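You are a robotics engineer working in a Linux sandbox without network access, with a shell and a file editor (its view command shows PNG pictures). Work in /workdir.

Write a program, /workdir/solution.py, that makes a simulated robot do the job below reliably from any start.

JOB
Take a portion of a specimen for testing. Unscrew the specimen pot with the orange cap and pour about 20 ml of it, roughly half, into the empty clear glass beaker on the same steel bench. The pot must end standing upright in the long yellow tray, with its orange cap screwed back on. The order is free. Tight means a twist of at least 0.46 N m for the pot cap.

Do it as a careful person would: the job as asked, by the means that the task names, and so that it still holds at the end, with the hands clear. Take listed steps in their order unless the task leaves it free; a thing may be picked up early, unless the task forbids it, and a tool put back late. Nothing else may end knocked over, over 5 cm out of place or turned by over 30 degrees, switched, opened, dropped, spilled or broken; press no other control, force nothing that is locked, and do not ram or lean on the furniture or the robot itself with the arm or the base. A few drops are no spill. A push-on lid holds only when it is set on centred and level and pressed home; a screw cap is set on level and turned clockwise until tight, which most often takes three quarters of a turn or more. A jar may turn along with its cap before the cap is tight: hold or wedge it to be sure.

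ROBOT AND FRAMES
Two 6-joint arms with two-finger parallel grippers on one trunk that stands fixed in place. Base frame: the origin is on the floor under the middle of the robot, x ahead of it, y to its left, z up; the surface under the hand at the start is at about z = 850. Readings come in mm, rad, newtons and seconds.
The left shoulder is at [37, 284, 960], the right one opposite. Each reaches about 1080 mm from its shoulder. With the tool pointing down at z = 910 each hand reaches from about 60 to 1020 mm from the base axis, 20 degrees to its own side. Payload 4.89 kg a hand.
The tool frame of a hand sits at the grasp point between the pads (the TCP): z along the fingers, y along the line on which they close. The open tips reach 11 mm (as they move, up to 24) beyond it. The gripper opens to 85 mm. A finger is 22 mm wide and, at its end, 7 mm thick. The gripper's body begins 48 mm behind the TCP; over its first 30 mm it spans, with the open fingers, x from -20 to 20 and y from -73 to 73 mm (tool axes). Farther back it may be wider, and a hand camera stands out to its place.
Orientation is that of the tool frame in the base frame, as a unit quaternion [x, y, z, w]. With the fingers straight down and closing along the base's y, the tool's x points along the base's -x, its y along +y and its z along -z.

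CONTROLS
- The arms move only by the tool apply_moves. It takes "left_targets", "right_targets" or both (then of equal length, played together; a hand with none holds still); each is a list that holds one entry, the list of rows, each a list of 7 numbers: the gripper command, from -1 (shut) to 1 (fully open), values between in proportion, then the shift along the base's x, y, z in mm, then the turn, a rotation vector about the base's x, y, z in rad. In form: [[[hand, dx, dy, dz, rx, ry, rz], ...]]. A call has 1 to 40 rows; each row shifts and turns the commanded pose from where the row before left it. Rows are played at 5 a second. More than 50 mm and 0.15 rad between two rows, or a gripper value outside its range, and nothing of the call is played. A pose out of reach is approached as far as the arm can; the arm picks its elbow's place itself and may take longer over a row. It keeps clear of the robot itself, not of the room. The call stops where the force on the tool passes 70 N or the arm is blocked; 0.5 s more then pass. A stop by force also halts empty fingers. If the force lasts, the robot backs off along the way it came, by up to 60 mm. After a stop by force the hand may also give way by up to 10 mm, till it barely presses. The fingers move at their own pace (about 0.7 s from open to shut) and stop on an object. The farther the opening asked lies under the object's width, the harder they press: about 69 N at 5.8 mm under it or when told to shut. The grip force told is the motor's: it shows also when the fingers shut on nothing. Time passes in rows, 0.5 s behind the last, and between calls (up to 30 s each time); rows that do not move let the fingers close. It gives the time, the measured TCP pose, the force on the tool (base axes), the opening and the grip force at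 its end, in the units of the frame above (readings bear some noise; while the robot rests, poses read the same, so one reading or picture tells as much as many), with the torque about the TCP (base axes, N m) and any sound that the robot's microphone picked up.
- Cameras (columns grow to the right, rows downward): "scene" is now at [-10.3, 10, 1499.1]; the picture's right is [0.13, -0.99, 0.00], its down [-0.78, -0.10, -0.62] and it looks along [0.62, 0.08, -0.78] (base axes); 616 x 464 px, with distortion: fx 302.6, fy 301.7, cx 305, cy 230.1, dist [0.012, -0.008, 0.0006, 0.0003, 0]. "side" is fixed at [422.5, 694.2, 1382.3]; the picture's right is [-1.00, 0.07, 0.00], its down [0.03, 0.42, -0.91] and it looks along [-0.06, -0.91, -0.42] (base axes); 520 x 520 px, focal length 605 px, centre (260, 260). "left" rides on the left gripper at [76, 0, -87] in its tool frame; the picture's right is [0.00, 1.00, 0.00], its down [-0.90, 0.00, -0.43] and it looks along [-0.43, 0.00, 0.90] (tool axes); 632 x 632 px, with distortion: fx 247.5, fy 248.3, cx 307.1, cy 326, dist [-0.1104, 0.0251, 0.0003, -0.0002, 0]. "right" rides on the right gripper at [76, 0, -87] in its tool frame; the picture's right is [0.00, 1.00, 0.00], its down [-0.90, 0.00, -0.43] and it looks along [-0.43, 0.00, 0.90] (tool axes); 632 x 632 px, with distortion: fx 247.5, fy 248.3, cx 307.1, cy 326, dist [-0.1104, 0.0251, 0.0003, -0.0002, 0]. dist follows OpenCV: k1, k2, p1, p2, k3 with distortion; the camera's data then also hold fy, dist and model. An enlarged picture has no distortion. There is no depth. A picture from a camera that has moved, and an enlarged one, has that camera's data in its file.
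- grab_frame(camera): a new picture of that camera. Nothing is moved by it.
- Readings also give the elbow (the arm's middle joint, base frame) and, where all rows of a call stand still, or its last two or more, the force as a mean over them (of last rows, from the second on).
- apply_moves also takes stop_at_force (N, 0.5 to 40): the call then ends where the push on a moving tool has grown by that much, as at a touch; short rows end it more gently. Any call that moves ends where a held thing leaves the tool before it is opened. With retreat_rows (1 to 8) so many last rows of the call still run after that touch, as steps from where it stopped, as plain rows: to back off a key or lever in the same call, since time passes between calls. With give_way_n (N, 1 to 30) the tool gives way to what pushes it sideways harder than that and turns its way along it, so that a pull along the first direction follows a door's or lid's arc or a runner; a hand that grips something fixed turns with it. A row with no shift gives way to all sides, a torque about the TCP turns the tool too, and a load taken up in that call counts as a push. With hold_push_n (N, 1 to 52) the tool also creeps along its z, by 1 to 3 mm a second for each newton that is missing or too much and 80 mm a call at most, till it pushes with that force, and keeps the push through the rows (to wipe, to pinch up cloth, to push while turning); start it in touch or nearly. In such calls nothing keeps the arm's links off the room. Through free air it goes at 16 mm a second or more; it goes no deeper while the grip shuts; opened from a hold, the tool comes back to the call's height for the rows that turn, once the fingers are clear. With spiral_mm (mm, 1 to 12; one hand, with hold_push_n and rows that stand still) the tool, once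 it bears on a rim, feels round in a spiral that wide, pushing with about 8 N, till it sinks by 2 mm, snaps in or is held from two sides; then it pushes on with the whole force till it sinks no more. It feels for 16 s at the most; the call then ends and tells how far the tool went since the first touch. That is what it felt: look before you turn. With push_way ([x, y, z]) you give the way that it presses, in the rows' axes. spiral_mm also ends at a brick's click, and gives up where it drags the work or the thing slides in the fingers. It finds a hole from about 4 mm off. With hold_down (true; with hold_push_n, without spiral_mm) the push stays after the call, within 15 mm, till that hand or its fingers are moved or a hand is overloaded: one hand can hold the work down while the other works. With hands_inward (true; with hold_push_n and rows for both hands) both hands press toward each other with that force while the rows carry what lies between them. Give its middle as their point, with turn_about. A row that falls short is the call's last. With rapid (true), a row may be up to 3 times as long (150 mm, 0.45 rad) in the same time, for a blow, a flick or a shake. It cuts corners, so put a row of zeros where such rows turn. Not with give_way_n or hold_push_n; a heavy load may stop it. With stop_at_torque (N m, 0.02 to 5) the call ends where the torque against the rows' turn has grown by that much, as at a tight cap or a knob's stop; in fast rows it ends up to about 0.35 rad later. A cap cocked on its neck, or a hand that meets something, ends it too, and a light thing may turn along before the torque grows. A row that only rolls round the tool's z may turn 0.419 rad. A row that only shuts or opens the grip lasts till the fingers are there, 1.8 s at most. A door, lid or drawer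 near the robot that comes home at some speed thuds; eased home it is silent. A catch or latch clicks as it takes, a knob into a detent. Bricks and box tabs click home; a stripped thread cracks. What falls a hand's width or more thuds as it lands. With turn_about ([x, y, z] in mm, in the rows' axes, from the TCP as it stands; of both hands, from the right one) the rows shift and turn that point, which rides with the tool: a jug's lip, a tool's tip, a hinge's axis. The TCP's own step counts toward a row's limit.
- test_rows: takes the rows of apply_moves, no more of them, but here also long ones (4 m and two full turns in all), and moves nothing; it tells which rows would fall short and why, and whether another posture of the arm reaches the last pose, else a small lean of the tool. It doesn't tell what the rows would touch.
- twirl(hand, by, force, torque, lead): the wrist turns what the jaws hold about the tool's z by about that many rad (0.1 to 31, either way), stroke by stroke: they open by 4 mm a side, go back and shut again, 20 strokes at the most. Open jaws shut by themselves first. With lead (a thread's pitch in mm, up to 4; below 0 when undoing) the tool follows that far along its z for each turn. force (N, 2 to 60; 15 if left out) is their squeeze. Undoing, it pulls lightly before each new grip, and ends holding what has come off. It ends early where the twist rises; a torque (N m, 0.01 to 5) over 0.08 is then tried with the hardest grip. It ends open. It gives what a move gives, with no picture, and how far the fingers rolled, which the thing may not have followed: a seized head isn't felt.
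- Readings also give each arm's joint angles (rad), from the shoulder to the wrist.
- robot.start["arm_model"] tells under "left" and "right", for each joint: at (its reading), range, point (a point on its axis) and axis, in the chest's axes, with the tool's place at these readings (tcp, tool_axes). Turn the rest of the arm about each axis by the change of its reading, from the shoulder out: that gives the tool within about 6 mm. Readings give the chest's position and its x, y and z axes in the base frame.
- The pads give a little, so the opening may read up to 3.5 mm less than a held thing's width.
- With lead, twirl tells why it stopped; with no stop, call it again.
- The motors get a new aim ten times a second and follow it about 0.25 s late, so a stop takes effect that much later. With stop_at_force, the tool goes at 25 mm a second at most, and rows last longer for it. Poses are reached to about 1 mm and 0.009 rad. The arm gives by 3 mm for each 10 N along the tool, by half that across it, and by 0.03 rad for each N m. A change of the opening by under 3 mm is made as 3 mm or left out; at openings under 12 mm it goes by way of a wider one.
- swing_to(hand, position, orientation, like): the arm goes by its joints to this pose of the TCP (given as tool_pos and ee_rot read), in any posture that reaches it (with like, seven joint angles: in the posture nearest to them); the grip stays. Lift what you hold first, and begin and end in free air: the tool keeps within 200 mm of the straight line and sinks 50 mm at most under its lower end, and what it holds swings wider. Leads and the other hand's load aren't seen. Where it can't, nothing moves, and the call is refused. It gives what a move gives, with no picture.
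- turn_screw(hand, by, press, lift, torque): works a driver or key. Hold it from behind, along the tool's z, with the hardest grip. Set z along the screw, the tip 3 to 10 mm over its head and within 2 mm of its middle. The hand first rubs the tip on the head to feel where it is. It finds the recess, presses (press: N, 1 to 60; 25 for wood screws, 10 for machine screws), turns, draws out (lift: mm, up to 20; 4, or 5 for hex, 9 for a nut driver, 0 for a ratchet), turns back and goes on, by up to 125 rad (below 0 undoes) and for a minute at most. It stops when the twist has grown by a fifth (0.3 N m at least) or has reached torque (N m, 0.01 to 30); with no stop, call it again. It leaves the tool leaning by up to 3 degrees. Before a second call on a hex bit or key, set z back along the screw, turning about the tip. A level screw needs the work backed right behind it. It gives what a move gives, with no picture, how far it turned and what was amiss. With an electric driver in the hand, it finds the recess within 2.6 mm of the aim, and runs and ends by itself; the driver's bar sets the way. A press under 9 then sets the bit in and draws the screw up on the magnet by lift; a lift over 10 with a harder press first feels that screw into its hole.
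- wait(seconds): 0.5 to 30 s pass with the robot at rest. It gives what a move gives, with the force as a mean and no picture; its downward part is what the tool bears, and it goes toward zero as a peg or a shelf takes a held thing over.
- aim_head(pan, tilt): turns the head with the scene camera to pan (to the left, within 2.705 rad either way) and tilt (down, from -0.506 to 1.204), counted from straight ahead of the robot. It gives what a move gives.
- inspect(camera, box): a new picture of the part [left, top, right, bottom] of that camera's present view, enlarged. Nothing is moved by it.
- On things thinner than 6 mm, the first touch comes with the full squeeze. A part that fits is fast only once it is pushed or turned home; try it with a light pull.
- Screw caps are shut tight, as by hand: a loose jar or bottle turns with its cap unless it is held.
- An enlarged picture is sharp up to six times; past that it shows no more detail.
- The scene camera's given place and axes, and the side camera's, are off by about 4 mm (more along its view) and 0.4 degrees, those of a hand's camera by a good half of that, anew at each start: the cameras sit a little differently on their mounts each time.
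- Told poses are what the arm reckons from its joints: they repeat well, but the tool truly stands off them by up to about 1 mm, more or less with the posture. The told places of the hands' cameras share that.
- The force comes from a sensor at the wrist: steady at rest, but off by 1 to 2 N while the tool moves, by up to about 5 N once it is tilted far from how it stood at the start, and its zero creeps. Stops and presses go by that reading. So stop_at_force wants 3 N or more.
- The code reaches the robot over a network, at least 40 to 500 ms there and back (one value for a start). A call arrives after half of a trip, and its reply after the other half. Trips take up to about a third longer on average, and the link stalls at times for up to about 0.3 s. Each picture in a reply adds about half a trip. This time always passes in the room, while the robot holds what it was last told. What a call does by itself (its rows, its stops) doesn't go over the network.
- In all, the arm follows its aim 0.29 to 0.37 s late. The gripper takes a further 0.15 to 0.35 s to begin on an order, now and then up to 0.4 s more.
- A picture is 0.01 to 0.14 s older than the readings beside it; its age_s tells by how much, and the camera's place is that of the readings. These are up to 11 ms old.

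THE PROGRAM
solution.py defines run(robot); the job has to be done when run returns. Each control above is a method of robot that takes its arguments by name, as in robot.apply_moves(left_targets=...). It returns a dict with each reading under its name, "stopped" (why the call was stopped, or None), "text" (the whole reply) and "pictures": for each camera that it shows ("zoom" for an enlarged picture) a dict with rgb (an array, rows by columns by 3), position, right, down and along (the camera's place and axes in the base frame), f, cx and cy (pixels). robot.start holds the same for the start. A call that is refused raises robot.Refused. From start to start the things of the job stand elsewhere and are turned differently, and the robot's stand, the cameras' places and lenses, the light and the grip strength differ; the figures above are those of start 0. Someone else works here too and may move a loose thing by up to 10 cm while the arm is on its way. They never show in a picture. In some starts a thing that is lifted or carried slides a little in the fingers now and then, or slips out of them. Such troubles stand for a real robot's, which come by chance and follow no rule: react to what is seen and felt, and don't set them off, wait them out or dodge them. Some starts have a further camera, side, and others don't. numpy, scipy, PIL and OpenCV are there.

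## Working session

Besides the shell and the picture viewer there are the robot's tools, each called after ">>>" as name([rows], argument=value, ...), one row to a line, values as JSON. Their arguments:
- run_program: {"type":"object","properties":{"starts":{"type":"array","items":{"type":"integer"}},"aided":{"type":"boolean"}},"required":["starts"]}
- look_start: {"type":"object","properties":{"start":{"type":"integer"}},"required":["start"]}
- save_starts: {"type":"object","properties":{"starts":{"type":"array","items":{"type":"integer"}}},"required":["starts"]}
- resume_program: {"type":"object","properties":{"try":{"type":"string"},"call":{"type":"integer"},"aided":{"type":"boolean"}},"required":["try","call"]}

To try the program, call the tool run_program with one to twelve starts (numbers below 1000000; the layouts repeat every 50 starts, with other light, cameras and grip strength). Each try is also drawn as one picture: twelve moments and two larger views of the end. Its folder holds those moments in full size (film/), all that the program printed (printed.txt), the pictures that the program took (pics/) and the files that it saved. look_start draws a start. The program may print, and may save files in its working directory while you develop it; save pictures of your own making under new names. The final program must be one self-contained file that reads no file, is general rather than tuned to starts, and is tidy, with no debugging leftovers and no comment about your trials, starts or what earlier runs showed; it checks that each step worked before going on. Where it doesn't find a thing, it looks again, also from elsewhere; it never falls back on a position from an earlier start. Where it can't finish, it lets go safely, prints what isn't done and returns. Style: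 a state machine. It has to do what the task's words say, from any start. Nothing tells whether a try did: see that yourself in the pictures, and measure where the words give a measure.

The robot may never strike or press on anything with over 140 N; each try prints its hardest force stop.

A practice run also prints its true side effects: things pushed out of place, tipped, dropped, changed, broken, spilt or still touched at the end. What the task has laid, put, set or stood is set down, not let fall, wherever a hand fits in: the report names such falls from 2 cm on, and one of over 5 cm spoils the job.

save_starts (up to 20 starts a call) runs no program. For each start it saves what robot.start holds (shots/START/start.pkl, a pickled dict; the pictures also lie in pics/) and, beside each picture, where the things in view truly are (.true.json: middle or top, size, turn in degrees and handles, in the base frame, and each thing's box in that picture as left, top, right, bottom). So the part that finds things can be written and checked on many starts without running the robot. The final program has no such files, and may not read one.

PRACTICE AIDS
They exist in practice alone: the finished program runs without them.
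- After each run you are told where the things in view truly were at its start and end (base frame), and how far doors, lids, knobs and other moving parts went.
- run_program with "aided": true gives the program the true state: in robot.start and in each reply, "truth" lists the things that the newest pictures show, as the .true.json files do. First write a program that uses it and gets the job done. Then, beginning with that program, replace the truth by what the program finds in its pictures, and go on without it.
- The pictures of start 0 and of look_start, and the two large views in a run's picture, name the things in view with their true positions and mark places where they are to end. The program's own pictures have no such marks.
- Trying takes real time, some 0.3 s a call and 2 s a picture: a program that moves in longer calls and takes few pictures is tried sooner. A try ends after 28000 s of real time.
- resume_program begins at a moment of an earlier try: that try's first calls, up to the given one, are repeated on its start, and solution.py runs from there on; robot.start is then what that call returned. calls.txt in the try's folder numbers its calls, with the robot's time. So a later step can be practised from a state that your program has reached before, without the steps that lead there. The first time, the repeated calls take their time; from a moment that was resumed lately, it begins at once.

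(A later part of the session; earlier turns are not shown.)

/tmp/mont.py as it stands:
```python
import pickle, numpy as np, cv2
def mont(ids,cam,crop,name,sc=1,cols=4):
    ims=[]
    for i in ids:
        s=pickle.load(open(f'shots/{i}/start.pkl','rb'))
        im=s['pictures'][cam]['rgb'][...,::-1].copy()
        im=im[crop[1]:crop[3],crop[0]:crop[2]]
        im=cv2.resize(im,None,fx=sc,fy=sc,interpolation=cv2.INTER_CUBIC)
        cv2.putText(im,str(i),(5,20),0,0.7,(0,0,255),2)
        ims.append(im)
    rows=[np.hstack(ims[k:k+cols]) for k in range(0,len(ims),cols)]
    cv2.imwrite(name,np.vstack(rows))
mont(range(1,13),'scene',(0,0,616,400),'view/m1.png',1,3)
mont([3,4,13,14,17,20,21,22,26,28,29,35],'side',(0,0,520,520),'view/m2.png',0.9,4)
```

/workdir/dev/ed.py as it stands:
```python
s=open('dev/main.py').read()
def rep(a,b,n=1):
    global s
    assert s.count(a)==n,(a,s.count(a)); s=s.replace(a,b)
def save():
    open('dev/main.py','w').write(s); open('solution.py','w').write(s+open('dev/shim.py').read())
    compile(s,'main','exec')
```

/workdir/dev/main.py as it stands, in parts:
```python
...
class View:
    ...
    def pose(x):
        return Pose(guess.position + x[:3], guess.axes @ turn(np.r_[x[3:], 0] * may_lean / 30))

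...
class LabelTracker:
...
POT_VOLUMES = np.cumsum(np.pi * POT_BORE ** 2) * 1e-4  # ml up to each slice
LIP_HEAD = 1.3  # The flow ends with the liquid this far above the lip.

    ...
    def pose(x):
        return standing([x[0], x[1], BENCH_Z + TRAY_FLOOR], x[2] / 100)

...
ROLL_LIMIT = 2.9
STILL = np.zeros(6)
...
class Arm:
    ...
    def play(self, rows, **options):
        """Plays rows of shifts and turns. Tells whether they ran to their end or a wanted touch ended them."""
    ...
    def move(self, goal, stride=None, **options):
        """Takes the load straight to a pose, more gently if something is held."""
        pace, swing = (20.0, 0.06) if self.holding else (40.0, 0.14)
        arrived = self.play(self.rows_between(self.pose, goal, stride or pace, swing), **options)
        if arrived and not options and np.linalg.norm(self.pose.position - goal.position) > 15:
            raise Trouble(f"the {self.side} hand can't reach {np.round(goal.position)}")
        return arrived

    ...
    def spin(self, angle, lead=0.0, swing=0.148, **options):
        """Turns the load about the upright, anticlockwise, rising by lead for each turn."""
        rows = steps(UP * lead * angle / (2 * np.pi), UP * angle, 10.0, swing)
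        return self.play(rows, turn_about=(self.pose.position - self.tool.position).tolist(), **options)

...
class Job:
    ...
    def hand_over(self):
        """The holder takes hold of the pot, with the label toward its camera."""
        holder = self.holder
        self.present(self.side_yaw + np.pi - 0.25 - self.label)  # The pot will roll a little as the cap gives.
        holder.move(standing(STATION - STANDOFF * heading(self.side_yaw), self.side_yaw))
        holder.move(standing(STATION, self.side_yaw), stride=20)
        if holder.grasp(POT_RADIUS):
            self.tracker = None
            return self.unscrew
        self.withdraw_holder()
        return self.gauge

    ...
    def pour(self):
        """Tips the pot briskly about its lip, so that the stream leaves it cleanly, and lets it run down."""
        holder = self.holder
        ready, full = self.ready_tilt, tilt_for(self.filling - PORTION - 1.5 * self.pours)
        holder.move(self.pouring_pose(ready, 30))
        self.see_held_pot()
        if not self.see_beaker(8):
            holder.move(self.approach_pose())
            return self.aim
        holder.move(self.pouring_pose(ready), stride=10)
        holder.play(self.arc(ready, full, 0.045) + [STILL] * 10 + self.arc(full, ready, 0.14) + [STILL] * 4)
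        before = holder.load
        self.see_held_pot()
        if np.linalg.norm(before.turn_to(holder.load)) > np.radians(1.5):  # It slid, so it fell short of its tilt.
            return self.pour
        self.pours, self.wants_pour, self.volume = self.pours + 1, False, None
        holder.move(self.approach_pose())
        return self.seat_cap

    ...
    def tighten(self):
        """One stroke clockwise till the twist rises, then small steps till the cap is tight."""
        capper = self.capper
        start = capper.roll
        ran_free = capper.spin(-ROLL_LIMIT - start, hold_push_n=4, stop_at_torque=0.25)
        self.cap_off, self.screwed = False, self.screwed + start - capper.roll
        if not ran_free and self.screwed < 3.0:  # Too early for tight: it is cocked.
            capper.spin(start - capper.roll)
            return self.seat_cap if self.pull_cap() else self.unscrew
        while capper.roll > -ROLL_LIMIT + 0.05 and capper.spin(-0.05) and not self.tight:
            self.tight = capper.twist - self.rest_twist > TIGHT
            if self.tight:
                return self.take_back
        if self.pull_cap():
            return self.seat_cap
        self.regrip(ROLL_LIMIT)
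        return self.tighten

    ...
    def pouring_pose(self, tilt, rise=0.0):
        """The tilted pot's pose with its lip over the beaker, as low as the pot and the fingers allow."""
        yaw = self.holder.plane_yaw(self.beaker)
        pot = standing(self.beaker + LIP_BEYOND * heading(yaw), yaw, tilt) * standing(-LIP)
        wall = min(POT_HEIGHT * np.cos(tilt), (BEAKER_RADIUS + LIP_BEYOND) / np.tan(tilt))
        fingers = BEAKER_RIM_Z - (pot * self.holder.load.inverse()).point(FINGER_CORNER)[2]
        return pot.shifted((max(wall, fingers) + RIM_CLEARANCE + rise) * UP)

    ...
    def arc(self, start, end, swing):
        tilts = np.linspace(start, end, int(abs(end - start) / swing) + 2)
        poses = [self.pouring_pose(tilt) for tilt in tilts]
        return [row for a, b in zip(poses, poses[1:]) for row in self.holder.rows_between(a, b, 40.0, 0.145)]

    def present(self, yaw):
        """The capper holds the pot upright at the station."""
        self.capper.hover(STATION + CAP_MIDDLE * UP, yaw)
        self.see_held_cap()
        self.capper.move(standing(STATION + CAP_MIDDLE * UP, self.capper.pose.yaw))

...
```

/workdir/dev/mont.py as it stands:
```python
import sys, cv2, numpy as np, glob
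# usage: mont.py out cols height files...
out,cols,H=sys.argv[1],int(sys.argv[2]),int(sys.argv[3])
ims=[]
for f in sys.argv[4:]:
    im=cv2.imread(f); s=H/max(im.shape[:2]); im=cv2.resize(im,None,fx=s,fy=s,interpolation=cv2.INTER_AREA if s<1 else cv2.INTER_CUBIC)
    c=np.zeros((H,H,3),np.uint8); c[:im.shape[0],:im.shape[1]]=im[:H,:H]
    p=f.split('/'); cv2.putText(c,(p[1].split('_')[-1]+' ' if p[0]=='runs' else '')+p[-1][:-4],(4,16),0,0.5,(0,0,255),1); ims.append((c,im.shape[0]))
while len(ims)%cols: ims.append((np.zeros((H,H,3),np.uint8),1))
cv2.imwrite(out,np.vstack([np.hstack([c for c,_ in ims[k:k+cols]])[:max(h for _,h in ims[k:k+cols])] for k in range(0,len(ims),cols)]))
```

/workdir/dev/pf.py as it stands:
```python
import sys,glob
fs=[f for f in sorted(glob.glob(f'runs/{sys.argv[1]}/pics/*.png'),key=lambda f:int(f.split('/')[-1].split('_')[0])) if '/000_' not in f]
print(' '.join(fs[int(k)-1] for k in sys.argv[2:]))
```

```bash
cd /workdir && sed -n 760,1094p dev/main.py
```

```text
            return self.seat_cap
        self.regrip(ROLL_LIMIT)
        return self.tighten

    def take_back(self):
        """Once a light pull shows that the cap is fast, the holder leaves the pot to the capper."""
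        if self.pull_cap():
            return self.seat_cap
        self.label = self.side_yaw + np.pi - self.capper.pose.yaw
        self.withdraw_holder()
        return self.gauge if self.pours and not self.ways_out else self.place

    def place(self):
        """Stands the pot in the middle of the tray."""
        self.retire_holder()
        self.sight_tray()
        if not self.set_down(self.tray.position + CAP_MIDDLE * UP):
            return self.place
        return self.verify

    def verify(self):
        """Looks whether the pot stands upright in the tray."""
        self.sight_tray()
        self.sight_cap(self.capper)
        along, across, height = self.tray.inverse().point(self.cap)
        self.in_tray = abs(along) < TRAY_LENGTH / 2 and abs(across) < TRAY_WIDTH / 3 and abs(height - CAP_MIDDLE) < 8
        return self.finish if self.in_tray else self.pick

    def finish(self):
        """Takes the empty hands clear."""
        if not self.holder.holding:
            self.retire_holder()
        if not self.capper.holding:
            self.capper.park()
        return None

    # ------------------------------------------------------------ states for when things go wrong

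    def recover(self):
        """Goes back for what has left the fingers: the cap on the held pot, or the closed pot on the bench."""
        capper = self.capper
        if capper.holding:
            raise Trouble("the open pot has slipped out of the hand")
        capper.release(AROUND_CAP)
        if self.holder.holding:
            capper.hover(STATION + (CAP_MIDDLE + 60) * UP)
            return self.unscrew
        capper.rise(max(self.cap[2] + 105 - capper.pose.position[2], 0))
        self.retire_holder()
        return self.pick

    def way_out(self):
        """The next safe step after a trouble, or None. Each is tried once."""
        holder, capper = self.holder.holding, self.capper.holding
        self.wants_pour = False
        for state, fitting in ((self.seat_cap, holder and capper and self.cap_off),
                               (self.take_back, holder and capper and not self.cap_off),
                               (self.lay_cap_aside, capper and self.cap_off),
                               (self.take_open_pot, holder and not capper),
                               (self.place, capper and not holder),
                               (self.put_back, capper and not holder),
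                               (self.finish, True)):
            if fitting and state not in self.ways_out:
                self.ways_out.append(state)
                return state
        return None

    def lay_cap_aside(self):
        """Lays a cap that can't be screwed on next to where the pot stood."""
        if self.holder.holding:
            self.capper.rise(40)
            self.holder.move(self.aside_pose())
        self.set_down(self.home + [-60, 0, CAP_HALF_HEIGHT])
        self.capper.park()
        return self.way_out()

    def take_open_pot(self):
        """The capper takes the pot over by its neck, to stand it in the tray."""
        capper = self.capper
        capper.release(AROUND_CAP)
        capper.rise(40)
        self.level_holder()
        neck = self.holder.pose.point(CAP_MIDDLE * UP)
        capper.hover(neck + 60 * UP, self.side_yaw)
        capper.rise(-60, stride=10, stop_at_force=8)
        if not capper.grasp((POT_RADIUS + CAP_RADIUS) / 2):
            raise Trouble("the pot can't be taken over")
        self.withdraw_holder()
        return self.place

    def put_back(self):
        """Stands the pot where it stood at first."""
        self.retire_holder()
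        self.set_down(self.home + CAP_MIDDLE * UP)
        return self.finish

    def report(self):
        if not self.pours:
            print("Not done: the portion isn't poured.")
        elif self.volume is None:
            print("Poured, but the amount couldn't be checked.")
        else:
            poured = self.filling - self.volume
            verdict = "Poured" if abs(poured - PORTION) < 4 else "Not the wanted portion: poured"
            print(f"{verdict} {poured:.1f} of {self.filling:.1f} ml.")
        if not self.tight:
            print("Not done: the cap isn't screwed on tight.")
        if not self.in_tray:
            print("Not done: the pot isn't seen standing in the tray.")

    # ------------------------------------------------------------ looking

    def search(self, name, finder, rover=None):
        """Looks for a thing from one vantage after another. A rover is a hand that is free to look around."""
        def vantages():
            for pan, tilt in HEAD_POSES:
                self.robot.aim_head(pan=pan, tilt=tilt)
                yield lambda *part: View(photograph(self.robot, "scene", *part))
            if "side" in self.robot.start["pictures"]:
                yield lambda *part: View(photograph(self.robot, "side", *part))
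            for y in (200, 0, -200) if rover else ():
                rover.hover(np.array([500.0, rover.sign * y, 1250.0]), 0.0)
                yield rover.look

        for look in vantages():
            found = finder(look)
            if found is not None:
                return found
        raise Trouble(f"the {name} isn't to be seen")

    def search_cap(self):
        self.cap = self.search("pot", lambda look: find_cap(look(), BENCH_Z + CAP_MIDDLE), self.capper)

    def sight_cap(self, arm):
        """Brings an empty hand over the standing pot and measures where its cap is."""
        for _ in range(4):
            arm.rise(max(self.cap[2] + 105 - arm.pose.position[2], 0))
            arm.hover(self.cap + 170 * UP, 0.0)
            rough = find_cap(arm.look(), self.cap[2])
            cap = None if rough is None else fit_cap(arm.look(rough, 50), standing(rough))
            if cap is None:
                arm.park()
                self.search_cap()
                continue
            moved, self.cap = level_distance(cap.position, self.cap), cap.position
            if moved < 30:
                return
        raise Trouble("the pot isn't seen standing")

    def sight_tray(self):
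        """Brings the capper over the tray, with that across its picture, and measures where it lies."""
        capper = self.capper
        for _ in range(4):
            plane = capper.plane_yaw(self.tray.position)
            yaw = plane + wrap(self.tray.yaw + np.pi / 2 - plane, np.pi)
            capper.rise(max(BENCH_Z + 295 - capper.pose.position[2], 0))
            capper.hover(self.tray.position + 60 * heading(yaw) + 290 * UP, yaw)
            tray = find_tray(capper.look())
            if tray is None:
                capper.park()
                self.tray = self.search("tray", lambda look: find_tray(look()), capper)
                continue
            moved, self.tray = level_distance(tray.position, self.tray.position), tray
            if moved < 25:
                return
        raise Trouble("the tray isn't seen clearly")

    def see_beaker(self, tolerance):
        """Measures the beaker's place with the holder's camera. Tells whether it is about where it was seen last."""
        rim, score = match_beaker(self.holder.look(self.beaker, 90), self.beaker, (55, 55))
        found = score > 0.3 and level_distance(rim, self.beaker) < tolerance
        if found:
            self.beaker = rim
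        return found

    def see_held_cap(self):
        capper = self.capper
        view = capper.look(capper.pose.position, 36)
        cap = locate_cap(view, capper.tool * Pose(capper.load.position, CAP_IN_HAND.axes), may_lean=True)
        if cap is not None:
            capper.load = capper.tool.inverse() * cap

    def label_view(self):
        return self.holder.look(self.holder.tool.position, 40).in_frame(self.holder.tool)

    def see_held_pot(self):
        for _ in range(3 if self.tracker else 0):
            pot = self.tracker.locate(self.label_view())
            if pot is not None:
                self.holder.load = pot
                return
        if self.wants_pour:
            raise Trouble("the pot's place in the fingers can't be made out")

    def watch_pot(self, yaw):
        """The holder's view of the pot, held at the station with that yaw."""
        self.present(yaw)
        return self.holder.look(STATION + UP * POT_HEIGHT / 2, 52)

    def find_label(self):
        self.holder.move(self.watching_pose())
        for roll in (np.pi / 2, 0.0):
            yaws = self.capper.plane_yaw(STATION) + roll - np.array([0, np.pi])
            label = label_bearing([(self.watch_pot(yaw), self.capper.pose.yaw) for yaw in yaws], STATION)
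            if label is not None:
                return label
        raise Trouble("the pot's label isn't to be seen")

    def read_volume(self):
        """Millilitres in the pot, once two looks past the label's edges agree; or None."""
        expected = self.filling - PORTION if self.pours else 2 * PORTION
        levels = []
        for side in (1, -1, 1, -1):
            eye = levels[-1] if levels else np.interp(expected, POT_VOLUMES, POT_SLICES)
            self.holder.move(self.watching_pose(eye))
            view = self.watch_pot(self.side_yaw + side * np.pi / 2 - self.label)
            level = liquid_level(view, STATION, self.capper.pose.yaw + self.label)
            if level is not None:
                agreeing = [earlier for earlier in levels if abs(earlier - level) < 1.5]
                if agreeing:
                    return np.interp(np.mean([level, *agreeing]), POT_SLICES, POT_VOLUMES)
                levels.append(level)
        return None

    # ------------------------------------------------------------ handling

    @property
    def side_yaw(self):
        """The way that the holder points at the station."""
        return -self.holder.sign * np.radians(58)

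    @property
    def ready_tilt(self):
        """A tilt safely short of overflowing."""
        return tilt_for(self.filling) - np.radians(12)

    def clear_yaw(self, place):
        """A yaw for the capper at which its open fingers stay clear of the beaker."""
        return bearing(place - self.beaker) if level_distance(place, self.beaker) < 150 else 0.0

    def aside_pose(self):
        """The level holder's pose out at its own side, from where it can turn its fingers down."""
        return standing([480, self.holder.sign * 290, 1240], -self.holder.sign * 0.4)

    def watching_pose(self, eye=50.0):
        """The holder's pose short of the station, with its camera that high on the pot."""
        height = min(eye, 50.0) + self.holder.mount.position[0] - POT_IN_HAND.position[0]
        return standing(STATION - STANDOFF * heading(self.side_yaw) + height * UP, self.side_yaw)

    def pouring_pose(self, tilt, rise=0.0):
        """The tilted pot's pose with its lip over the beaker, as low as the pot and the fingers allow."""
        yaw = self.holder.plane_yaw(self.beaker)
        pot = standing(self.beaker + LIP_BEYOND * heading(yaw), yaw, tilt) * standing(-LIP)
        wall = min(POT_HEIGHT * np.cos(tilt), (BEAKER_RADIUS + LIP_BEYOND) / np.tan(tilt))
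        fingers = BEAKER_RIM_Z - (pot * self.holder.load.inverse()).point(FINGER_CORNER)[2]
        return pot.shifted((max(wall, fingers) + RIM_CLEARANCE + rise) * UP)

    def approach_pose(self):
        return self.pouring_pose(min(np.radians(25), self.ready_tilt), 110)

    def arc(self, start, end, swing):
        tilts = np.linspace(start, end, int(abs(end - start) / swing) + 2)
        poses = [self.pouring_pose(tilt) for tilt in tilts]
        return [row for a, b in zip(poses, poses[1:]) for row in self.holder.rows_between(a, b, 40.0, 0.145)]

    def present(self, yaw):
        """The capper holds the pot upright at the station."""
        self.capper.hover(STATION + CAP_MIDDLE * UP, yaw)
        self.see_held_cap()
        self.capper.move(standing(STATION + CAP_MIDDLE * UP, self.capper.pose.yaw))

    def level_holder(self):
        """The holder holds the pot upright at the station, however it has slid in the fingers."""
        station = standing(STATION, self.side_yaw)
        if level_distance(self.holder.pose.position, STATION) > 30:
            self.holder.rise(max(1080 - self.holder.pose.position[2], 0))
        for _ in range(4):
            self.holder.move(station)
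            self.see_held_pot()
            pot = self.holder.pose
            if np.linalg.norm(pot.position - STATION) < 1.5 and np.linalg.norm(pot.turn_to(station)) < 0.012:
                return

    def regrip(self, roll):
        """Lets go of the cap on the held pot, rolls the wrist and takes the cap again, centred."""
        capper = self.capper
        capper.release(OFF_CAP)
        capper.spin(roll - capper.roll)
        guess = standing(self.holder.pose.point(CAP_MIDDLE * UP))
        cap = locate_cap(capper.look(guess.position, 40), guess)
        if cap is None or np.linalg.norm(cap.position - guess.position) > 15:
            raise Trouble("the cap isn't seen on the pot")
        capper.move(standing(cap.position, capper.pose.yaw), stride=10)
        if not capper.grasp(CAP_RADIUS):
            raise Slipped

    def pull_cap(self):
        """Pulls lightly on the cap. Tells whether it came off."""
        seat = self.capper.pose
        self.cap_off = self.capper.rise(20, stride=4, stop_at_force=8)
        if self.cap_off:
            self.tight = False
        else:
            self.capper.move(seat)
        return self.cap_off

    def withdraw_holder(self):
        holder = self.holder
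        holder.release(OPEN, POT_IN_HAND)
        holder.move(holder.pose.shifted(-STANDOFF * heading(self.side_yaw)), stride=20)

    def retire_holder(self):
        holder = self.holder
        if holder.load is not CAP_IN_HAND:
            holder.move(self.aside_pose())
            holder.load = CAP_IN_HAND
            holder.move(standing([380, holder.sign * 380, 1220]))

    def set_down(self, goal):
        """Lowers what the capper holds till it touches. Lets go only if that is at the goal's height."""
        capper = self.capper
        capper.hover(goal + 230 * UP, self.clear_yaw(goal))
        self.see_held_cap()
        capper.move(standing(goal + 50 * UP, capper.pose.yaw))
        touched = not capper.rise(-58, stride=5, stop_at_force=4)
        landed = touched and abs(capper.pose.position[2] - goal[2]) < 7
        if landed:
            self.cap = capper.pose.position
            capper.release(AROUND_CAP)
        capper.rise(110, stride=20)
        return landed


def run(robot):
    Job(robot).run()
```

```bash
cd /workdir && cat > /tmp/e.py <<'EOF'
exec(open('dev/ed.py').read())
rep("LIP_HEAD = 1.3 ", "LIP_HEAD = 1.0 ")
rep("""        self.present(self.side_yaw + np.pi - 0.25 - self.label)  # The pot will roll a little as the cap gives.
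""", """        self.present(self.label_yaw - self.label)
""")
rep("""        self.label = self.side_yaw + np.pi - self.capper.pose.yaw
""", """        self.label = self.label_yaw - self.capper.pose.yaw
""")
rep('''    @property
    def ready_tilt(self):
''', '''    @property
    def label_yaw(self):
        """The label's bearing while the holder has the pot: toward its camera, and a little aside."""
        return self.side_yaw + np.pi - 0.25

    @property
    def ready_tilt(self):
''')
rep("""        while capper.roll > -ROLL_LIMIT + 0.05 and capper.spin(-0.05) and not self.tight:
            self.tight""", """        for _ in range(int((capper.roll + ROLL_LIMIT) / 0.05)):
            capper.spin(-0.05)
            self.tight""")
rep("""        holder.play(self.arc(ready, full, 0.045) + [STILL] * 10 + self.arc(full, ready, 0.14) + [STILL] * 4)
        before = holder.load
""", """        holder.play(self.arc(ready, full, 0.045) + [STILL] * 10 + self.arc(full, ready, 0.14) + [STILL] * 4)
        holder.move(self.pouring_pose(ready, 30), stride=10)
        before = holder.load
""")
save()
EOF
python3 /tmp/e.py; ls runs | tail -5
```

```text
016_start1
016_start15
016_start18
016_start4
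016_start7
```

>>> run_program(starts=[22,23,24,25,26,27])

```text
start 22: the program ran to its end; ended at 276 s after 241 calls; force stops 0; side effects: none; picture: runs/017_start22/film.png
truly, at the start (base frame, mm): specimen pot middle [445.0, 100.0, 884.0], turned 90.0 degrees; lab beaker middle [335.0, 55.0, 897.0], turned 161.0 degrees; drip tray top [580.0, 40.0, 854.0], turned 90.0 degrees; pot cap middle [425.0, 280.0, 915.0], turned 90.0 degrees; tube cap middle [603.0, 416.0, 948.0], turned -66.0 degrees; tube cap middle [567.0, 452.0, 948.0], turned -99.0 degrees; specimen pot middle [425.0, 280.0, 884.0], turned 90.0 degrees; tube cap middle [567.0, 488.0, 948.0], turned -110.0 degrees; tube cap middle [603.0, 488.0, 948.0], turned -77.0 degrees; pot cap middle [445.0, 100.0, 915.0], turned 90.0 degrees; sample tube middle [603.0, 416.0, 903.0], turned -66.0 degrees; sample tube middle [567.0, 452.0, 903.0], turned -99.0 degrees; petri dish lid middle [585.0, 265.0, 861.0], turned -65.0 degrees; wire loop middle [581.0, -128.0, 960.0], turned 90.0 degrees; tube cap middle [603.0, 524.0, 948.0], turned -88.0 degrees; wire loop middle [581.0, -172.0, 960.0], turned 90.0 degrees
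truly, at the end (base frame, mm): specimen pot middle [581.0, 47.0, 888.0], turned 63.0 degrees; lab beaker middle [335.0, 55.0, 897.0], turned 161.0 degrees; drip tray top [580.0, 40.0, 854.0], turned 90.0 degrees; incubator switch middle [650.0, -400.0, 1111.0], turned to 0.0 degrees (shut 0.0, open 90.0); pot cap middle [425.0, 280.0, 915.0], turned 90.0 degrees; tube cap middle [567.0, 452.0, 948.0], turned -99.0 degrees; incubator door middle [592.0, -496.0, 981.0], turned to 0.0 degrees (shut 0.0, open 110.0); tube cap middle [567.0, 488.0, 948.0], turned -110.0 degrees; tube cap middle [603.0, 416.0, 948.0], turned -66.0 degrees; specimen pot middle [425.0, 280.0, 884.0], turned 90.0 degrees; tube cap middle [603.0, 488.0, 948.0], turned -77.0 degrees; sample tube middle [567.0, 452.0, 903.0], turned -99.0 degrees; tube cap middle [603.0, 524.0, 948.0], turned -88.0 degrees; sample tube middle [567.0, 488.0, 903.0], turned -110.0 degrees; sample tube middle [603.0, 416.0, 903.0], turned -66.0 degrees; wire loop middle [581.0, -172.0, 960.0], turned 90.0 degrees
truly, parts that move: incubator switch turns from 0 (shut) to 90 (open) degrees: 0 at the start, 0 to 0 on the way, 0 at the end; incubator door turns from 0 (shut) to 110 (open) degrees: 0 at the start, 0 to 0 on the way, 0 at the end; steriliser switch turns from 0 (shut) to 90 (open) degrees: 0 at the start, 0 to 0 on the way, 0 at the end; block heater switch turns from 0 (shut) to 90 (open) degrees: 0 at the start, 0 to 0 on the way, 0 at the end
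Poured 18.2 of 37.9 ml.

start 23: the program ran to its end; ended at 294 s after 235 calls; force stops 0; side effects: none; picture: runs/017_start23/film.png
truly, at the start (base frame, mm): specimen pot middle [445.0, 100.0, 884.0], turned 90.0 degrees; lab beaker middle [447.0, -232.0, 897.0], turned 11.0 degrees; drip tray top [573.0, 57.0, 854.0], turned -64.0 degrees; pot cap middle [445.0, 100.0, 915.0], turned 90.0 degrees; pot cap middle [425.0, 280.0, 915.0], turned 90.0 degrees; specimen pot middle [425.0, 280.0, 884.0], turned 90.0 degrees; wire loop middle [581.0, -128.0, 960.0], turned 90.0 degrees; wire loop middle [581.0, -172.0, 960.0], turned 90.0 degrees; tube cap middle [603.0, 416.0, 948.0], turned -66.0 degrees; petri dish lid middle [585.0, 265.0, 861.0], turned -65.0 degrees; tube cap middle [567.0, 452.0, 948.0], turned -99.0 degrees; yellow drip tray middle [572.0, 58.0, 871.0], turned -64.0 degrees; chocolate agar dish middle [585.0, 265.0, 857.0], turned -65.0 degrees; incubator switch middle [650.0, -400.0, 1111.0], turned to 0.0 degrees (shut 0.0, open 90.0); loop stand middle [575.0, -150.0, 872.0], turned -90.0 degrees; tube cap middle [567.0, 488.0, 948.0], turned -110.0 degrees
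truly, at the end (base frame, mm): specimen pot middle [577.0, 51.0, 888.0], turned -98.0 degrees; lab beaker middle [447.0, -232.0, 897.0], turned 11.0 degrees; drip tray top [573.0, 57.0, 854.0], turned -64.0 degrees; incubator switch middle [650.0, -400.0, 1111.0], turned to 0.0 degrees (shut 0.0, open 90.0); pot cap middle [425.0, 280.0, 915.0], turned 90.0 degrees; tube cap middle [567.0, 452.0, 948.0], turned -99.0 degrees; incubator door middle [592.0, -496.0, 981.0], turned to 0.0 degrees (shut 0.0, open 110.0); tube cap middle [567.0, 488.0, 948.0], turned -110.0 degrees; tube cap middle [603.0, 416.0, 948.0], turned -66.0 degrees; specimen pot middle [425.0, 280.0, 884.0], turned 90.0 degrees; tube cap middle [603.0, 488.0, 948.0], turned -77.0 degrees; tube cap middle [603.0, 524.0, 948.0], turned -88.0 degrees; sample tube middle [567.0, 452.0, 903.0], turned -99.0 degrees; sample tube middle [567.0, 488.0, 903.0], turned -110.0 degrees; sample tube middle [603.0, 416.0, 903.0], turned -66.0 degrees; wire loop middle [581.0, -172.0, 960.0], turned 90.0 degrees
truly, parts that move: incubator switch turns from 0 (shut) to 90 (open) degrees: 0 at the start, 0 to 0 on the way, 0 at the end; incubator door turns from 0 (shut) to 110 (open) degrees: 0 at the start, 0 to 0 on the way, 0 at the end; steriliser switch turns from 0 (shut) to 90 (open) degrees: 0 at the start, 0 to 0 on the way, 0 at the end; block heater switch turns from 0 (shut) to 90 (open) degrees: 0 at the start, 0 to 0 on the way, 0 at the end
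Poured 19.9 of 37.8 ml.

start 24: the program ran to its end; ended at 359 s after 227 calls; force stops 0; side effects: none; picture: runs/017_start24/film.png
truly, at the start (base frame, mm): specimen pot middle [445.0, 100.0, 884.0], turned 90.0 degrees; lab beaker middle [476.0, -291.0, 897.0], turned -81.0 degrees; drip tray top [580.0, 40.0, 854.0], turned 90.0 degrees; pot cap middle [425.0, 280.0, 915.0], turned 90.0 degrees; pot cap middle [445.0, 100.0, 915.0], turned 90.0 degrees; wire loop middle [581.0, -172.0, 960.0], turned 90.0 degrees; wire loop middle [581.0, -128.0, 960.0], turned 90.0 degrees; tube cap middle [603.0, 416.0, 948.0], turned -66.0 degrees; incubator switch middle [650.0, -400.0, 1111.0], turned to 0.0 degrees (shut 0.0, open 90.0); specimen pot middle [425.0, 280.0, 884.0], turned 90.0 degrees; petri dish lid middle [585.0, 265.0, 861.0], turned -65.0 degrees; tube cap middle [567.0, 452.0, 948.0], turned -99.0 degrees; chocolate agar dish middle [585.0, 265.0, 857.0], turned -65.0 degrees; block heater switch middle [722.0, 286.0, 911.0], turned to 0.0 degrees (shut 0.0, open 90.0); sample tube middle [603.0, 416.0, 903.0], turned -66.0 degrees; tube cap middle [567.0, 488.0, 948.0], turned -110.0 degrees
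truly, at the end (base frame, mm): specimen pot middle [581.0, 46.0, 888.0], turned -98.0 degrees; lab beaker middle [476.0, -291.0, 897.0], turned -81.0 degrees; drip tray top [580.0, 40.0, 854.0], turned 90.0 degrees; incubator switch middle [650.0, -400.0, 1111.0], turned to 0.0 degrees (shut 0.0, open 90.0); pot cap middle [425.0, 280.0, 915.0], turned 90.0 degrees; tube cap middle [567.0, 452.0, 948.0], turned -99.0 degrees; incubator door middle [592.0, -496.0, 981.0], turned to 0.0 degrees (shut 0.0, open 110.0); tube cap middle [567.0, 488.0, 948.0], turned -110.0 degrees; tube cap middle [603.0, 416.0, 948.0], turned -66.0 degrees; specimen pot middle [425.0, 280.0, 884.0], turned 90.0 degrees; tube cap middle [603.0, 488.0, 948.0], turned -77.0 degrees; tube cap middle [603.0, 524.0, 948.0], turned -88.0 degrees; sample tube middle [567.0, 452.0, 903.0], turned -99.0 degrees; sample tube middle [567.0, 488.0, 903.0], turned -110.0 degrees; sample tube middle [603.0, 416.0, 903.0], turned -66.0 degrees; wire loop middle [581.0, -172.0, 960.0], turned 90.0 degrees
truly, parts that move: incubator switch turns from 0 (shut) to 90 (open) degrees: 0 at the start, 0 to 0 on the way, 0 at the end; block heater switch turns from 0 (shut) to 90 (open) degrees: 0 at the start, 0 to 0 on the way, 0 at the end; incubator door turns from 0 (shut) to 110 (open) degrees: 0 at the start, 0 to 0 on the way, 0 at the end; steriliser switch turns from 0 (shut) to 90 (open) degrees: 0 at the start, 0 to 0 on the way, 0 at the end
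Poured 19.3 of 37.9 ml.

start 25: the program ran to its end; ended at 304 s after 229 calls; force stops 0; side effects: none; picture: runs/017_start25/film.png
truly, at the start (base frame, mm): specimen pot middle [445.0, 100.0, 884.0], turned 90.0 degrees; lab beaker middle [320.0, -42.0, 897.0], turned 67.0 degrees; drip tray top [524.0, 3.0, 854.0], turned -14.0 degrees; incubator switch middle [650.0, -400.0, 1111.0], turned to 0.0 degrees (shut 0.0, open 90.0); wire loop middle [581.0, -172.0, 960.0], turned 90.0 degrees; wire loop middle [581.0, -128.0, 960.0], turned 90.0 degrees; loop stand middle [575.0, -150.0, 872.0], turned -90.0 degrees; pot cap middle [425.0, 280.0, 915.0], turned 90.0 degrees; tube cap middle [567.0, 452.0, 948.0], turned -99.0 degrees; tube cap middle [603.0, 416.0, 948.0], turned -66.0 degrees; tube cap middle [567.0, 488.0, 948.0], turned -110.0 degrees; incubator door middle [592.0, -496.0, 981.0], turned to 0.0 degrees (shut 0.0, open 110.0); petri dish lid middle [700.0, -210.0, 861.0], turned -40.0 degrees; purple agar dish middle [700.0, -210.0, 857.0], turned -40.0 degrees; tube cap middle [603.0, 488.0, 948.0], turned -77.0 degrees; yellow drip tray middle [523.0, 3.0, 871.0], turned -14.0 degrees
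truly, at the end (base frame, mm): specimen pot middle [532.0, 0.0, 888.0], turned -97.0 degrees; lab beaker middle [320.0, -42.0, 897.0], turned 67.0 degrees; drip tray top [524.0, 3.0, 854.0], turned -14.0 degrees; incubator switch middle [650.0, -400.0, 1111.0], turned to 0.0 degrees (shut 0.0, open 90.0); pot cap middle [425.0, 280.0, 915.0], turned 90.0 degrees; tube cap middle [567.0, 452.0, 948.0], turned -99.0 degrees; incubator door middle [592.0, -496.0, 981.0], turned to 0.0 degrees (shut 0.0, open 110.0); tube cap middle [567.0, 488.0, 948.0], turned -110.0 degrees; tube cap middle [603.0, 416.0, 948.0], turned -66.0 degrees; specimen pot middle [425.0, 280.0, 884.0], turned 90.0 degrees; tube cap middle [603.0, 488.0, 948.0], turned -77.0 degrees; sample tube middle [567.0, 452.0, 903.0], turned -99.0 degrees; tube cap middle [603.0, 524.0, 948.0], turned -88.0 degrees; sample tube middle [567.0, 488.0, 903.0], turned -110.0 degrees; sample tube middle [603.0, 416.0, 903.0], turned -66.0 degrees; wire loop middle [581.0, -172.0, 960.0], turned 90.0 degrees
truly, parts that move: incubator switch turns from 0 (shut) to 90 (open) degrees: 0 at the start, 0 to 0 on the way, 0 at the end; incubator door turns from 0 (shut) to 110 (open) degrees: 0 at the start, 0 to 0 on the way, 0 at the end; steriliser switch turns from 0 (shut) to 90 (open) degrees: 0 at the start, 0 to 0 on the way, 0 at the end; block heater switch turns from 0 (shut) to 90 (open) degrees: 0 at the start, 0 to 0 on the way, 0 at the end
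Poured 18.7 of 37.9 ml.

start 26: the program ran to its end; ended at 355 s after 225 calls; force stops 0; side effects: none; picture: runs/017_start26/film.png
truly, at the start (base frame, mm): specimen pot middle [445.0, 100.0, 884.0], turned 90.0 degrees; lab beaker middle [307.0, 43.0, 897.0], turned 136.0 degrees; drip tray top [540.0, -13.0, 854.0], turned -25.0 degrees; wire loop middle [581.0, -128.0, 960.0], turned 90.0 degrees; pot cap middle [425.0, 280.0, 915.0], turned 90.0 degrees; pot cap middle [445.0, 100.0, 915.0], turned 90.0 degrees; tube cap middle [567.0, 452.0, 948.0], turned -99.0 degrees; tube cap middle [603.0, 416.0, 948.0], turned -66.0 degrees; wire loop middle [581.0, -172.0, 960.0], turned 90.0 degrees; tube cap middle [567.0, 488.0, 948.0], turned -110.0 degrees; tube cap middle [603.0, 488.0, 948.0], turned -77.0 degrees; specimen pot middle [425.0, 280.0, 884.0], turned 90.0 degrees; yellow drip tray middle [539.0, -12.0, 871.0], turned -25.0 degrees; tube cap middle [603.0, 524.0, 948.0], turned -88.0 degrees; sample tube middle [567.0, 452.0, 903.0], turned -99.0 degrees; sample tube middle [603.0, 416.0, 903.0], turned -66.0 degrees
truly, at the end (base frame, mm): specimen pot middle [548.0, -17.0, 888.0], turned 81.0 degrees; lab beaker middle [307.0, 43.0, 897.0], turned 136.0 degrees; drip tray top [540.0, -13.0, 854.0], turned -25.0 degrees; incubator switch middle [650.0, -400.0, 1111.0], turned to 0.0 degrees (shut 0.0, open 90.0); pot cap middle [425.0, 280.0, 915.0], turned 90.0 degrees; tube cap middle [567.0, 452.0, 948.0], turned -99.0 degrees; incubator door middle [592.0, -496.0, 981.0], turned to 0.0 degrees (shut 0.0, open 110.0); tube cap middle [567.0, 488.0, 948.0], turned -110.0 degrees; tube cap middle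 [603.0, 416.0, 948.0], turned -66.0 degrees; specimen pot middle [425.0, 280.0, 884.0], turned 90.0 degrees; tube cap middle [603.0, 488.0, 948.0], turned -77.0 degrees; tube cap middle [603.0, 524.0, 948.0], turned -88.0 degrees; sample tube middle [567.0, 452.0, 903.0], turned -99.0 degrees; sample tube middle [567.0, 488.0, 903.0], turned -110.0 degrees; sample tube middle [603.0, 416.0, 903.0], turned -66.0 degrees; wire loop middle [581.0, -172.0, 960.0], turned 90.0 degrees
truly, parts that move: incubator switch turns from 0 (shut) to 90 (open) degrees: 0 at the start, 0 to 0 on the way, 0 at the end; incubator door turns from 0 (shut) to 110 (open) degrees: 0 at the start, 0 to 0 on the way, 0 at the end; steriliser switch turns from 0 (shut) to 90 (open) degrees: 0 at the start, 0 to 0 on the way, 0 at the end; block heater switch turns from 0 (shut) to 90 (open) degrees: 0 at the start, 0 to 0 on the way, 0 at the end
Poured 18.9 of 37.9 ml.

start 27: the program ran to its end; ended at 295 s after 227 calls; force stops 0; side effects: none; picture: runs/017_start27/film.png
truly, at the start (base frame, mm): specimen pot middle [445.0, 100.0, 884.0], turned 90.0 degrees; lab beaker middle [363.0, -209.0, 897.0], turned 50.0 degrees; drip tray top [556.0, 62.0, 854.0], turned 96.0 degrees; wire loop middle [581.0, -172.0, 960.0], turned 90.0 degrees; incubator switch middle [650.0, -400.0, 1111.0], turned to 0.0 degrees (shut 0.0, open 90.0); wire loop middle [581.0, -128.0, 960.0], turned 90.0 degrees; pot cap middle [425.0, 280.0, 915.0], turned 90.0 degrees; pot cap middle [445.0, 100.0, 915.0], turned 90.0 degrees; specimen pot middle [425.0, 280.0, 884.0], turned 90.0 degrees; loop stand middle [575.0, -150.0, 872.0], turned -90.0 degrees; tube cap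 middle [603.0, 416.0, 948.0], turned -66.0 degrees; tube cap middle [567.0, 452.0, 948.0], turned -99.0 degrees; petri dish lid middle [585.0, 265.0, 861.0], turned -65.0 degrees; tube cap middle [567.0, 488.0, 948.0], turned -110.0 degrees; incubator door middle [592.0, -496.0, 981.0], turned to 0.0 degrees (shut 0.0, open 110.0); chocolate agar dish middle [585.0, 265.0, 857.0], turned -65.0 degrees
truly, at the end (base frame, mm): specimen pot middle [555.0, 67.0, 888.0], turned -97.0 degrees; lab beaker middle [363.0, -209.0, 897.0], turned 50.0 degrees; drip tray top [556.0, 62.0, 854.0], turned 96.0 degrees; incubator switch middle [650.0, -400.0, 1111.0], turned to 0.0 degrees (shut 0.0, open 90.0); pot cap middle [425.0, 280.0, 915.0], turned 90.0 degrees; tube cap middle [567.0, 452.0, 948.0], turned -99.0 degrees; incubator door middle [592.0, -496.0, 981.0], turned to 0.0 degrees (shut 0.0, open 110.0); tube cap middle [567.0, 488.0, 948.0], turned -110.0 degrees; tube cap middle [603.0, 416.0, 948.0], turned -66.0 degrees; specimen pot middle [425.0, 280.0, 884.0], turned 90.0 degrees; tube cap middle [603.0, 488.0, 948.0], turned -77.0 degrees; tube cap middle [603.0, 524.0, 948.0], turned -88.0 degrees; sample tube middle [567.0, 452.0, 903.0], turned -99.0 degrees; sample tube middle [567.0, 488.0, 903.0], turned -110.0 degrees; sample tube middle [603.0, 416.0, 903.0], turned -66.0 degrees; wire loop middle [581.0, -172.0, 960.0], turned 90.0 degrees
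truly, parts that move: incubator switch turns from 0 (shut) to 90 (open) degrees: 0 at the start, 0 to 0 on the way, 0 at the end; incubator door turns from 0 (shut) to 110 (open) degrees: 0 at the start, 0 to 0 on the way, 0 at the end; steriliser switch turns from 0 (shut) to 90 (open) degrees: 0 at the start, 0 to 0 on the way, 0 at the end; block heater switch turns from 0 (shut) to 90 (open) degrees: 0 at the start, 0 to 0 on the way, 0 at the end
Poured 20.7 of 38.0 ml.
```

```bash
cd /workdir && for d in runs/017_*; do echo $d; grep -o "^ *[0-9]* #[0-9]* p[0-9]* [A-Z_]\{3,\}" $d/log.txt | awk '{printf "%s ",$4}'; echo; grep -h "track\|match_beaker\|liquid_level" $d/log.txt | cut -c1-110 | awk '{$1="";$2="";print}' | tr '\n' ';' ; echo; done
```

```text
runs/017_start22
SURVEY CALIBRATE CALIBRATE PICK GAUGE HAND_OVER UNSCREW AIM POUR SEAT_CAP TIGHTEN TAKE_BACK GAUGE PLACE VERIFY FINISH PRINT END 
  p4 match_beaker -> [ 536. -321. 945.] 0.28;  p6 match_beaker -> [329. 58. 945.] 0.83;  p8 match_beaker -> [499. 230. 945.] 0.31;  p47 liquid_level -> 48.45;  p51 liquid_level -> 48.80;  p62 track [-0.1 -0. -0.2 0.2 -0.1] 0.95;  p64 match_beaker -> [333. 54. 945.] 0.88;  p66 track [-0. -0. 0. 0. -0.1] 0.94;  p68 match_beaker -> [333. 53.5 945. ] 0.52;  p70 track [ 0.1 -0. 0. 0. -0.1] 0.93;  p72 track [ 0.5 0.1 0.6 -0.5 0.3] 0.97;  p74 track [ 0.4 0.1 0.5 -0.5 0.3] 0.97;  p84 liquid_level -> 27.40;  p88 liquid_level -> 20.40;  p92 liquid_level -> 27.60;
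runs/017_start23
SURVEY CALIBRATE CALIBRATE PICK GAUGE HAND_OVER UNSCREW AIM POUR SEAT_CAP TIGHTEN TAKE_BACK GAUGE PLACE VERIFY FINISH PRINT END 
  p4 match_beaker -> [ 452. -232. 945.] 0.87;  p6 match_beaker -> [639. 7. 945.] 0.24;  p8 match_beaker -> [513. 425. 945.] 0.27;  p47 liquid_level -> 48.32;  p51 liquid_level -> 48.55;  p62 track [0. 0. 0. 0. 0.] 0.96;  p64 match_beaker -> [ 447. -230.5 945. ] 0.63;  p66 track [ 0.1 -0. 0.1 -0.1 0. ] 0.91;  p68 match_beaker -> [ 446.5 -230. 945. ] 0.46;  p70 track [ 0.1 0. 0.1 -0. -0.2] 0.91;  p72 track [ 0.1 0. 0. 0. -0.2] 1.00;  p82 liquid_level -> 25.49;  p86 liquid_level -> 28.29;  p90 liquid_level -> 25.25;
runs/017_start24
SURVEY CALIBRATE CALIBRATE PICK GAUGE HAND_OVER UNSCREW AIM POUR SEAT_CAP TIGHTEN TAKE_BACK GAUGE PLACE VERIFY FINISH PRINT END 
  p4 match_beaker -> [ 470. -279. 945.] 0.53;  p6 match_beaker -> [626. 30. 945.] 0.20;  p8 match_beaker -> [500. 426. 945.] 0.26;  p47 liquid_level -> 48.58;  p51 liquid_level -> 48.59;  p62 track [-0. 0. -0. -0. -0.] 0.94;  p64 match_beaker -> [ 475.5 -292. 945. ] 0.63;  p66 track [ 0.1 0. 0. -0. -0.1] 0.91;  p68 match_beaker -> [ 475.5 -292.5 945. ] 0.56;  p70 track [ 0.1 0. 0.1 -0. -0.1] 0.91;  p72 track [ 0.1 0. -0. 0. -0.2] 1.00;  p82 liquid_level -> 25.80;  p86 liquid_level -> 26.70;
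runs/017_start25
SURVEY CALIBRATE CALIBRATE PICK GAUGE HAND_OVER UNSCREW AIM POUR SEAT_CAP TIGHTEN TAKE_BACK GAUGE PLACE VERIFY FINISH PRINT END 
  p4 match_beaker -> [ 535. -326. 945.] 0.28;  p6 match_beaker -> [318. -42. 945.] 0.80;  p8 match_beaker -> [500. 415. 945.] 0.29;  p47 liquid_level -> 48.43;  p51 liquid_level -> 48.73;  p62 track [ 0. -0. 0. -0. 0.] 0.97;  p64 match_beaker -> [320.5 -39.5 945. ] 0.88;  p66 track [ 0. 0. 0.1 -0. -0. ] 0.93;  p68 match_beaker -> [320. -39.5 945. ] 0.52;  p70 track [ 0.1 -0. 0.1 -0. -0.1] 0.93;  p72 track [ 0.1 -0. 0.1 -0. -0.1] 1.00;  p82 liquid_level -> 26.90;  p86 liquid_level -> 26.89;
runs/017_start26
SURVEY CALIBRATE CALIBRATE PICK GAUGE HAND_OVER UNSCREW AIM POUR SEAT_CAP TIGHTEN TAKE_BACK GAUGE PLACE VERIFY FINISH PRINT END 
  p4 match_beaker -> [ 544. -327. 945.] 0.32;  p6 match_beaker -> [307. 49. 945.] 0.93;  p8 match_beaker -> [508. 236. 945.] 0.34;  p47 liquid_level -> 48.53;  p51 liquid_level -> 48.65;  p62 track [ 0.2 -0. 0.2 -0.1 0. ] 0.96;  p64 match_beaker -> [306. 44. 945.] 0.94;  p66 track [ 0.2 0. 0.2 -0. 0. ] 0.95;  p68 match_beaker -> [306. 44. 945.] 0.71;  p70 track [ 0.3 0. 0.3 -0.1 0.1] 0.95;  p72 track [ 0.2 -0. 0.2 -0.1 0.2] 1.00;  p82 liquid_level -> 26.50;  p86 liquid_level -> 26.95;
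runs/017_start27
SURVEY CALIBRATE CALIBRATE PICK GAUGE HAND_OVER UNSCREW AIM POUR SEAT_CAP TIGHTEN TAKE_BACK GAUGE PLACE VERIFY FINISH PRINT END 
  p4 match_beaker -> [ 367. -207. 945.] 0.76;  p6 match_beaker -> [636. 7. 945.] 0.26;  p8 match_beaker -> [579. 423. 945.] 0.31;  p47 liquid_level -> 48.64;  p51 liquid_level -> 48.83;  p62 track [ 0.1 0. 0.1 -0.1 -0.1] 0.96;  p64 match_beaker -> [ 362.5 -208. 945. ] 0.62;  p66 track [ 0.1 0. 0.1 -0.1 -0. ] 0.94;  p68 match_beaker -> [ 364. -207.5 945. ] 0.44;  p70 track [ 0.2 0. 0.1 -0.1 -0.1] 0.94;  p72 track [ 0.1 0. 0.1 -0. -0.1] 1.00;  p82 liquid_level -> 24.65;  p86 liquid_level -> 24.80;
```

View /workdir/runs/017_start22/film.png

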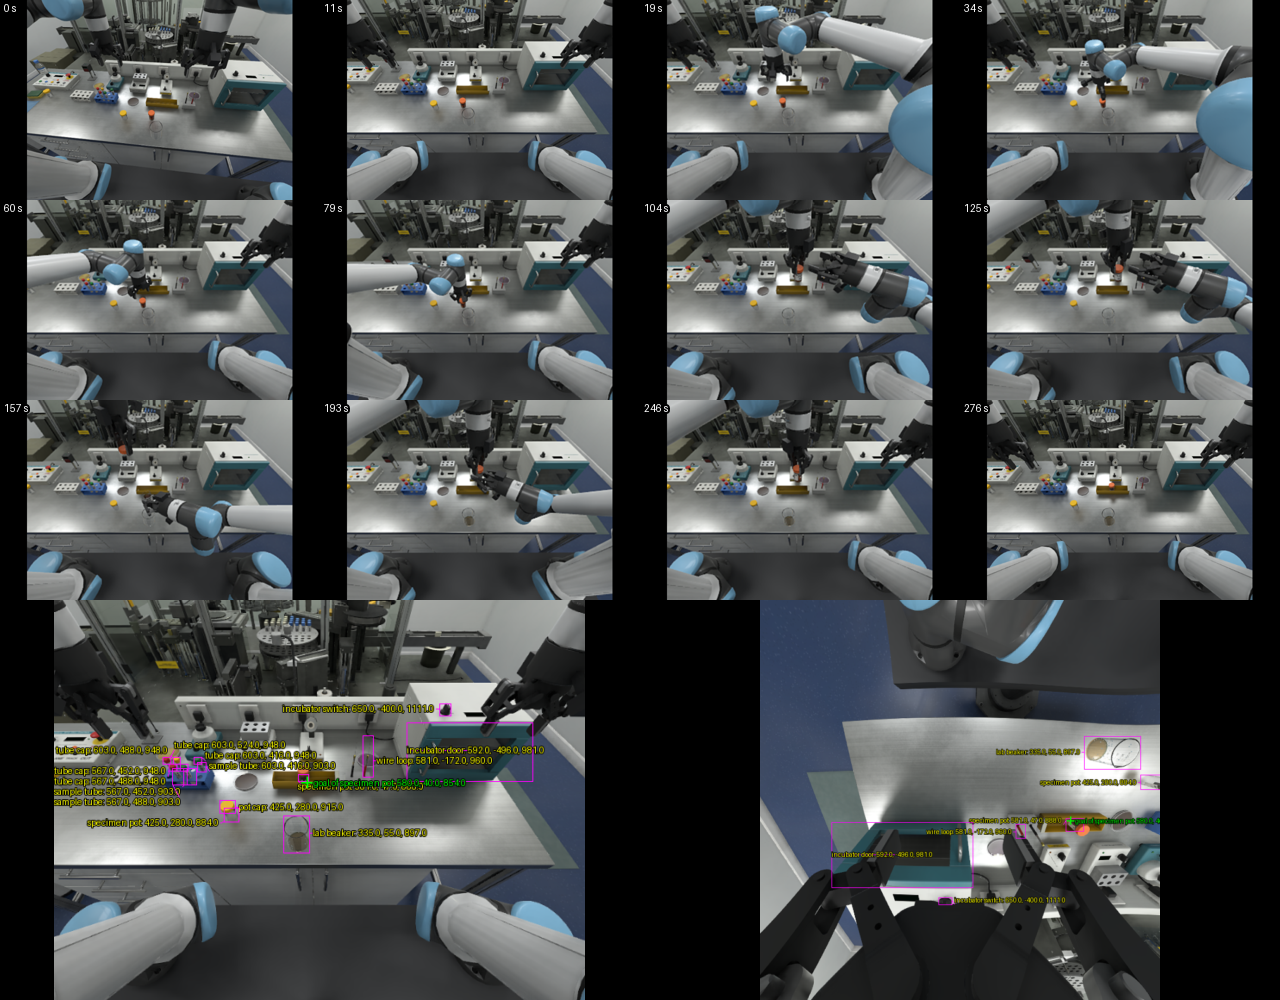

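```bash
cd /workdir && a=$(python3 dev/pf.py runs/017_start22 84 88 92); b=$(python3 dev/pf.py runs/017_start23 82 86 90); echo $a $b; python3 dev/mont.py view/a.png 3 460 $a $b
```

```text
Traceback (most recent call last):
  File "/workdir/dev/pf.py", line 3, in <module>
    print(' '.join(fs[int(k)-1] for k in sys.argv[2:]))
          ~~~~~~~~^^^^^^^^^^^^^^^^^^^^^^^^^^^^^^^^^^^^
  File "/workdir/dev/pf.py", line 3, in <genexpr>
    print(' '.join(fs[int(k)-1] for k in sys.argv[2:]))
                   ~~^^^^^^^^^^
IndexError: list index out of range
Traceback (most recent call last):
  File "/workdir/dev/pf.py", line 3, in <module>
    print(' '.join(fs[int(k)-1] for k in sys.argv[2:]))
          ~~~~~~~~^^^^^^^^^^^^^^^^^^^^^^^^^^^^^^^^^^^^
  File "/workdir/dev/pf.py", line 3, in <genexpr>
    print(' '.join(fs[int(k)-1] for k in sys.argv[2:]))
                   ~~^^^^^^^^^^
IndexError: list index out of range
Traceback (most recent call last):
  File "/workdir/dev/mont.py", line 10, in <module>
    cv2.imwrite(out,np.vstack([np.hstack([c for c,_ in ims[k:k+cols]])[:max(h for _,h in ims[k:k+cols])] for k in range(0,len(ims),cols)]))
                    ~~~~~~~~~^^^^^^^^^^^^^^^^^^^^^^^^^^^^^^^^^^^^^^^^^^^^^^^^^^^^^^^^^^^^^^^^^^^^^^^^^^^^^^^^^^^^^^^^^^^^^^^^^^^^^^^^^^^^^
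ValueError: need at least one array to concatenate
```

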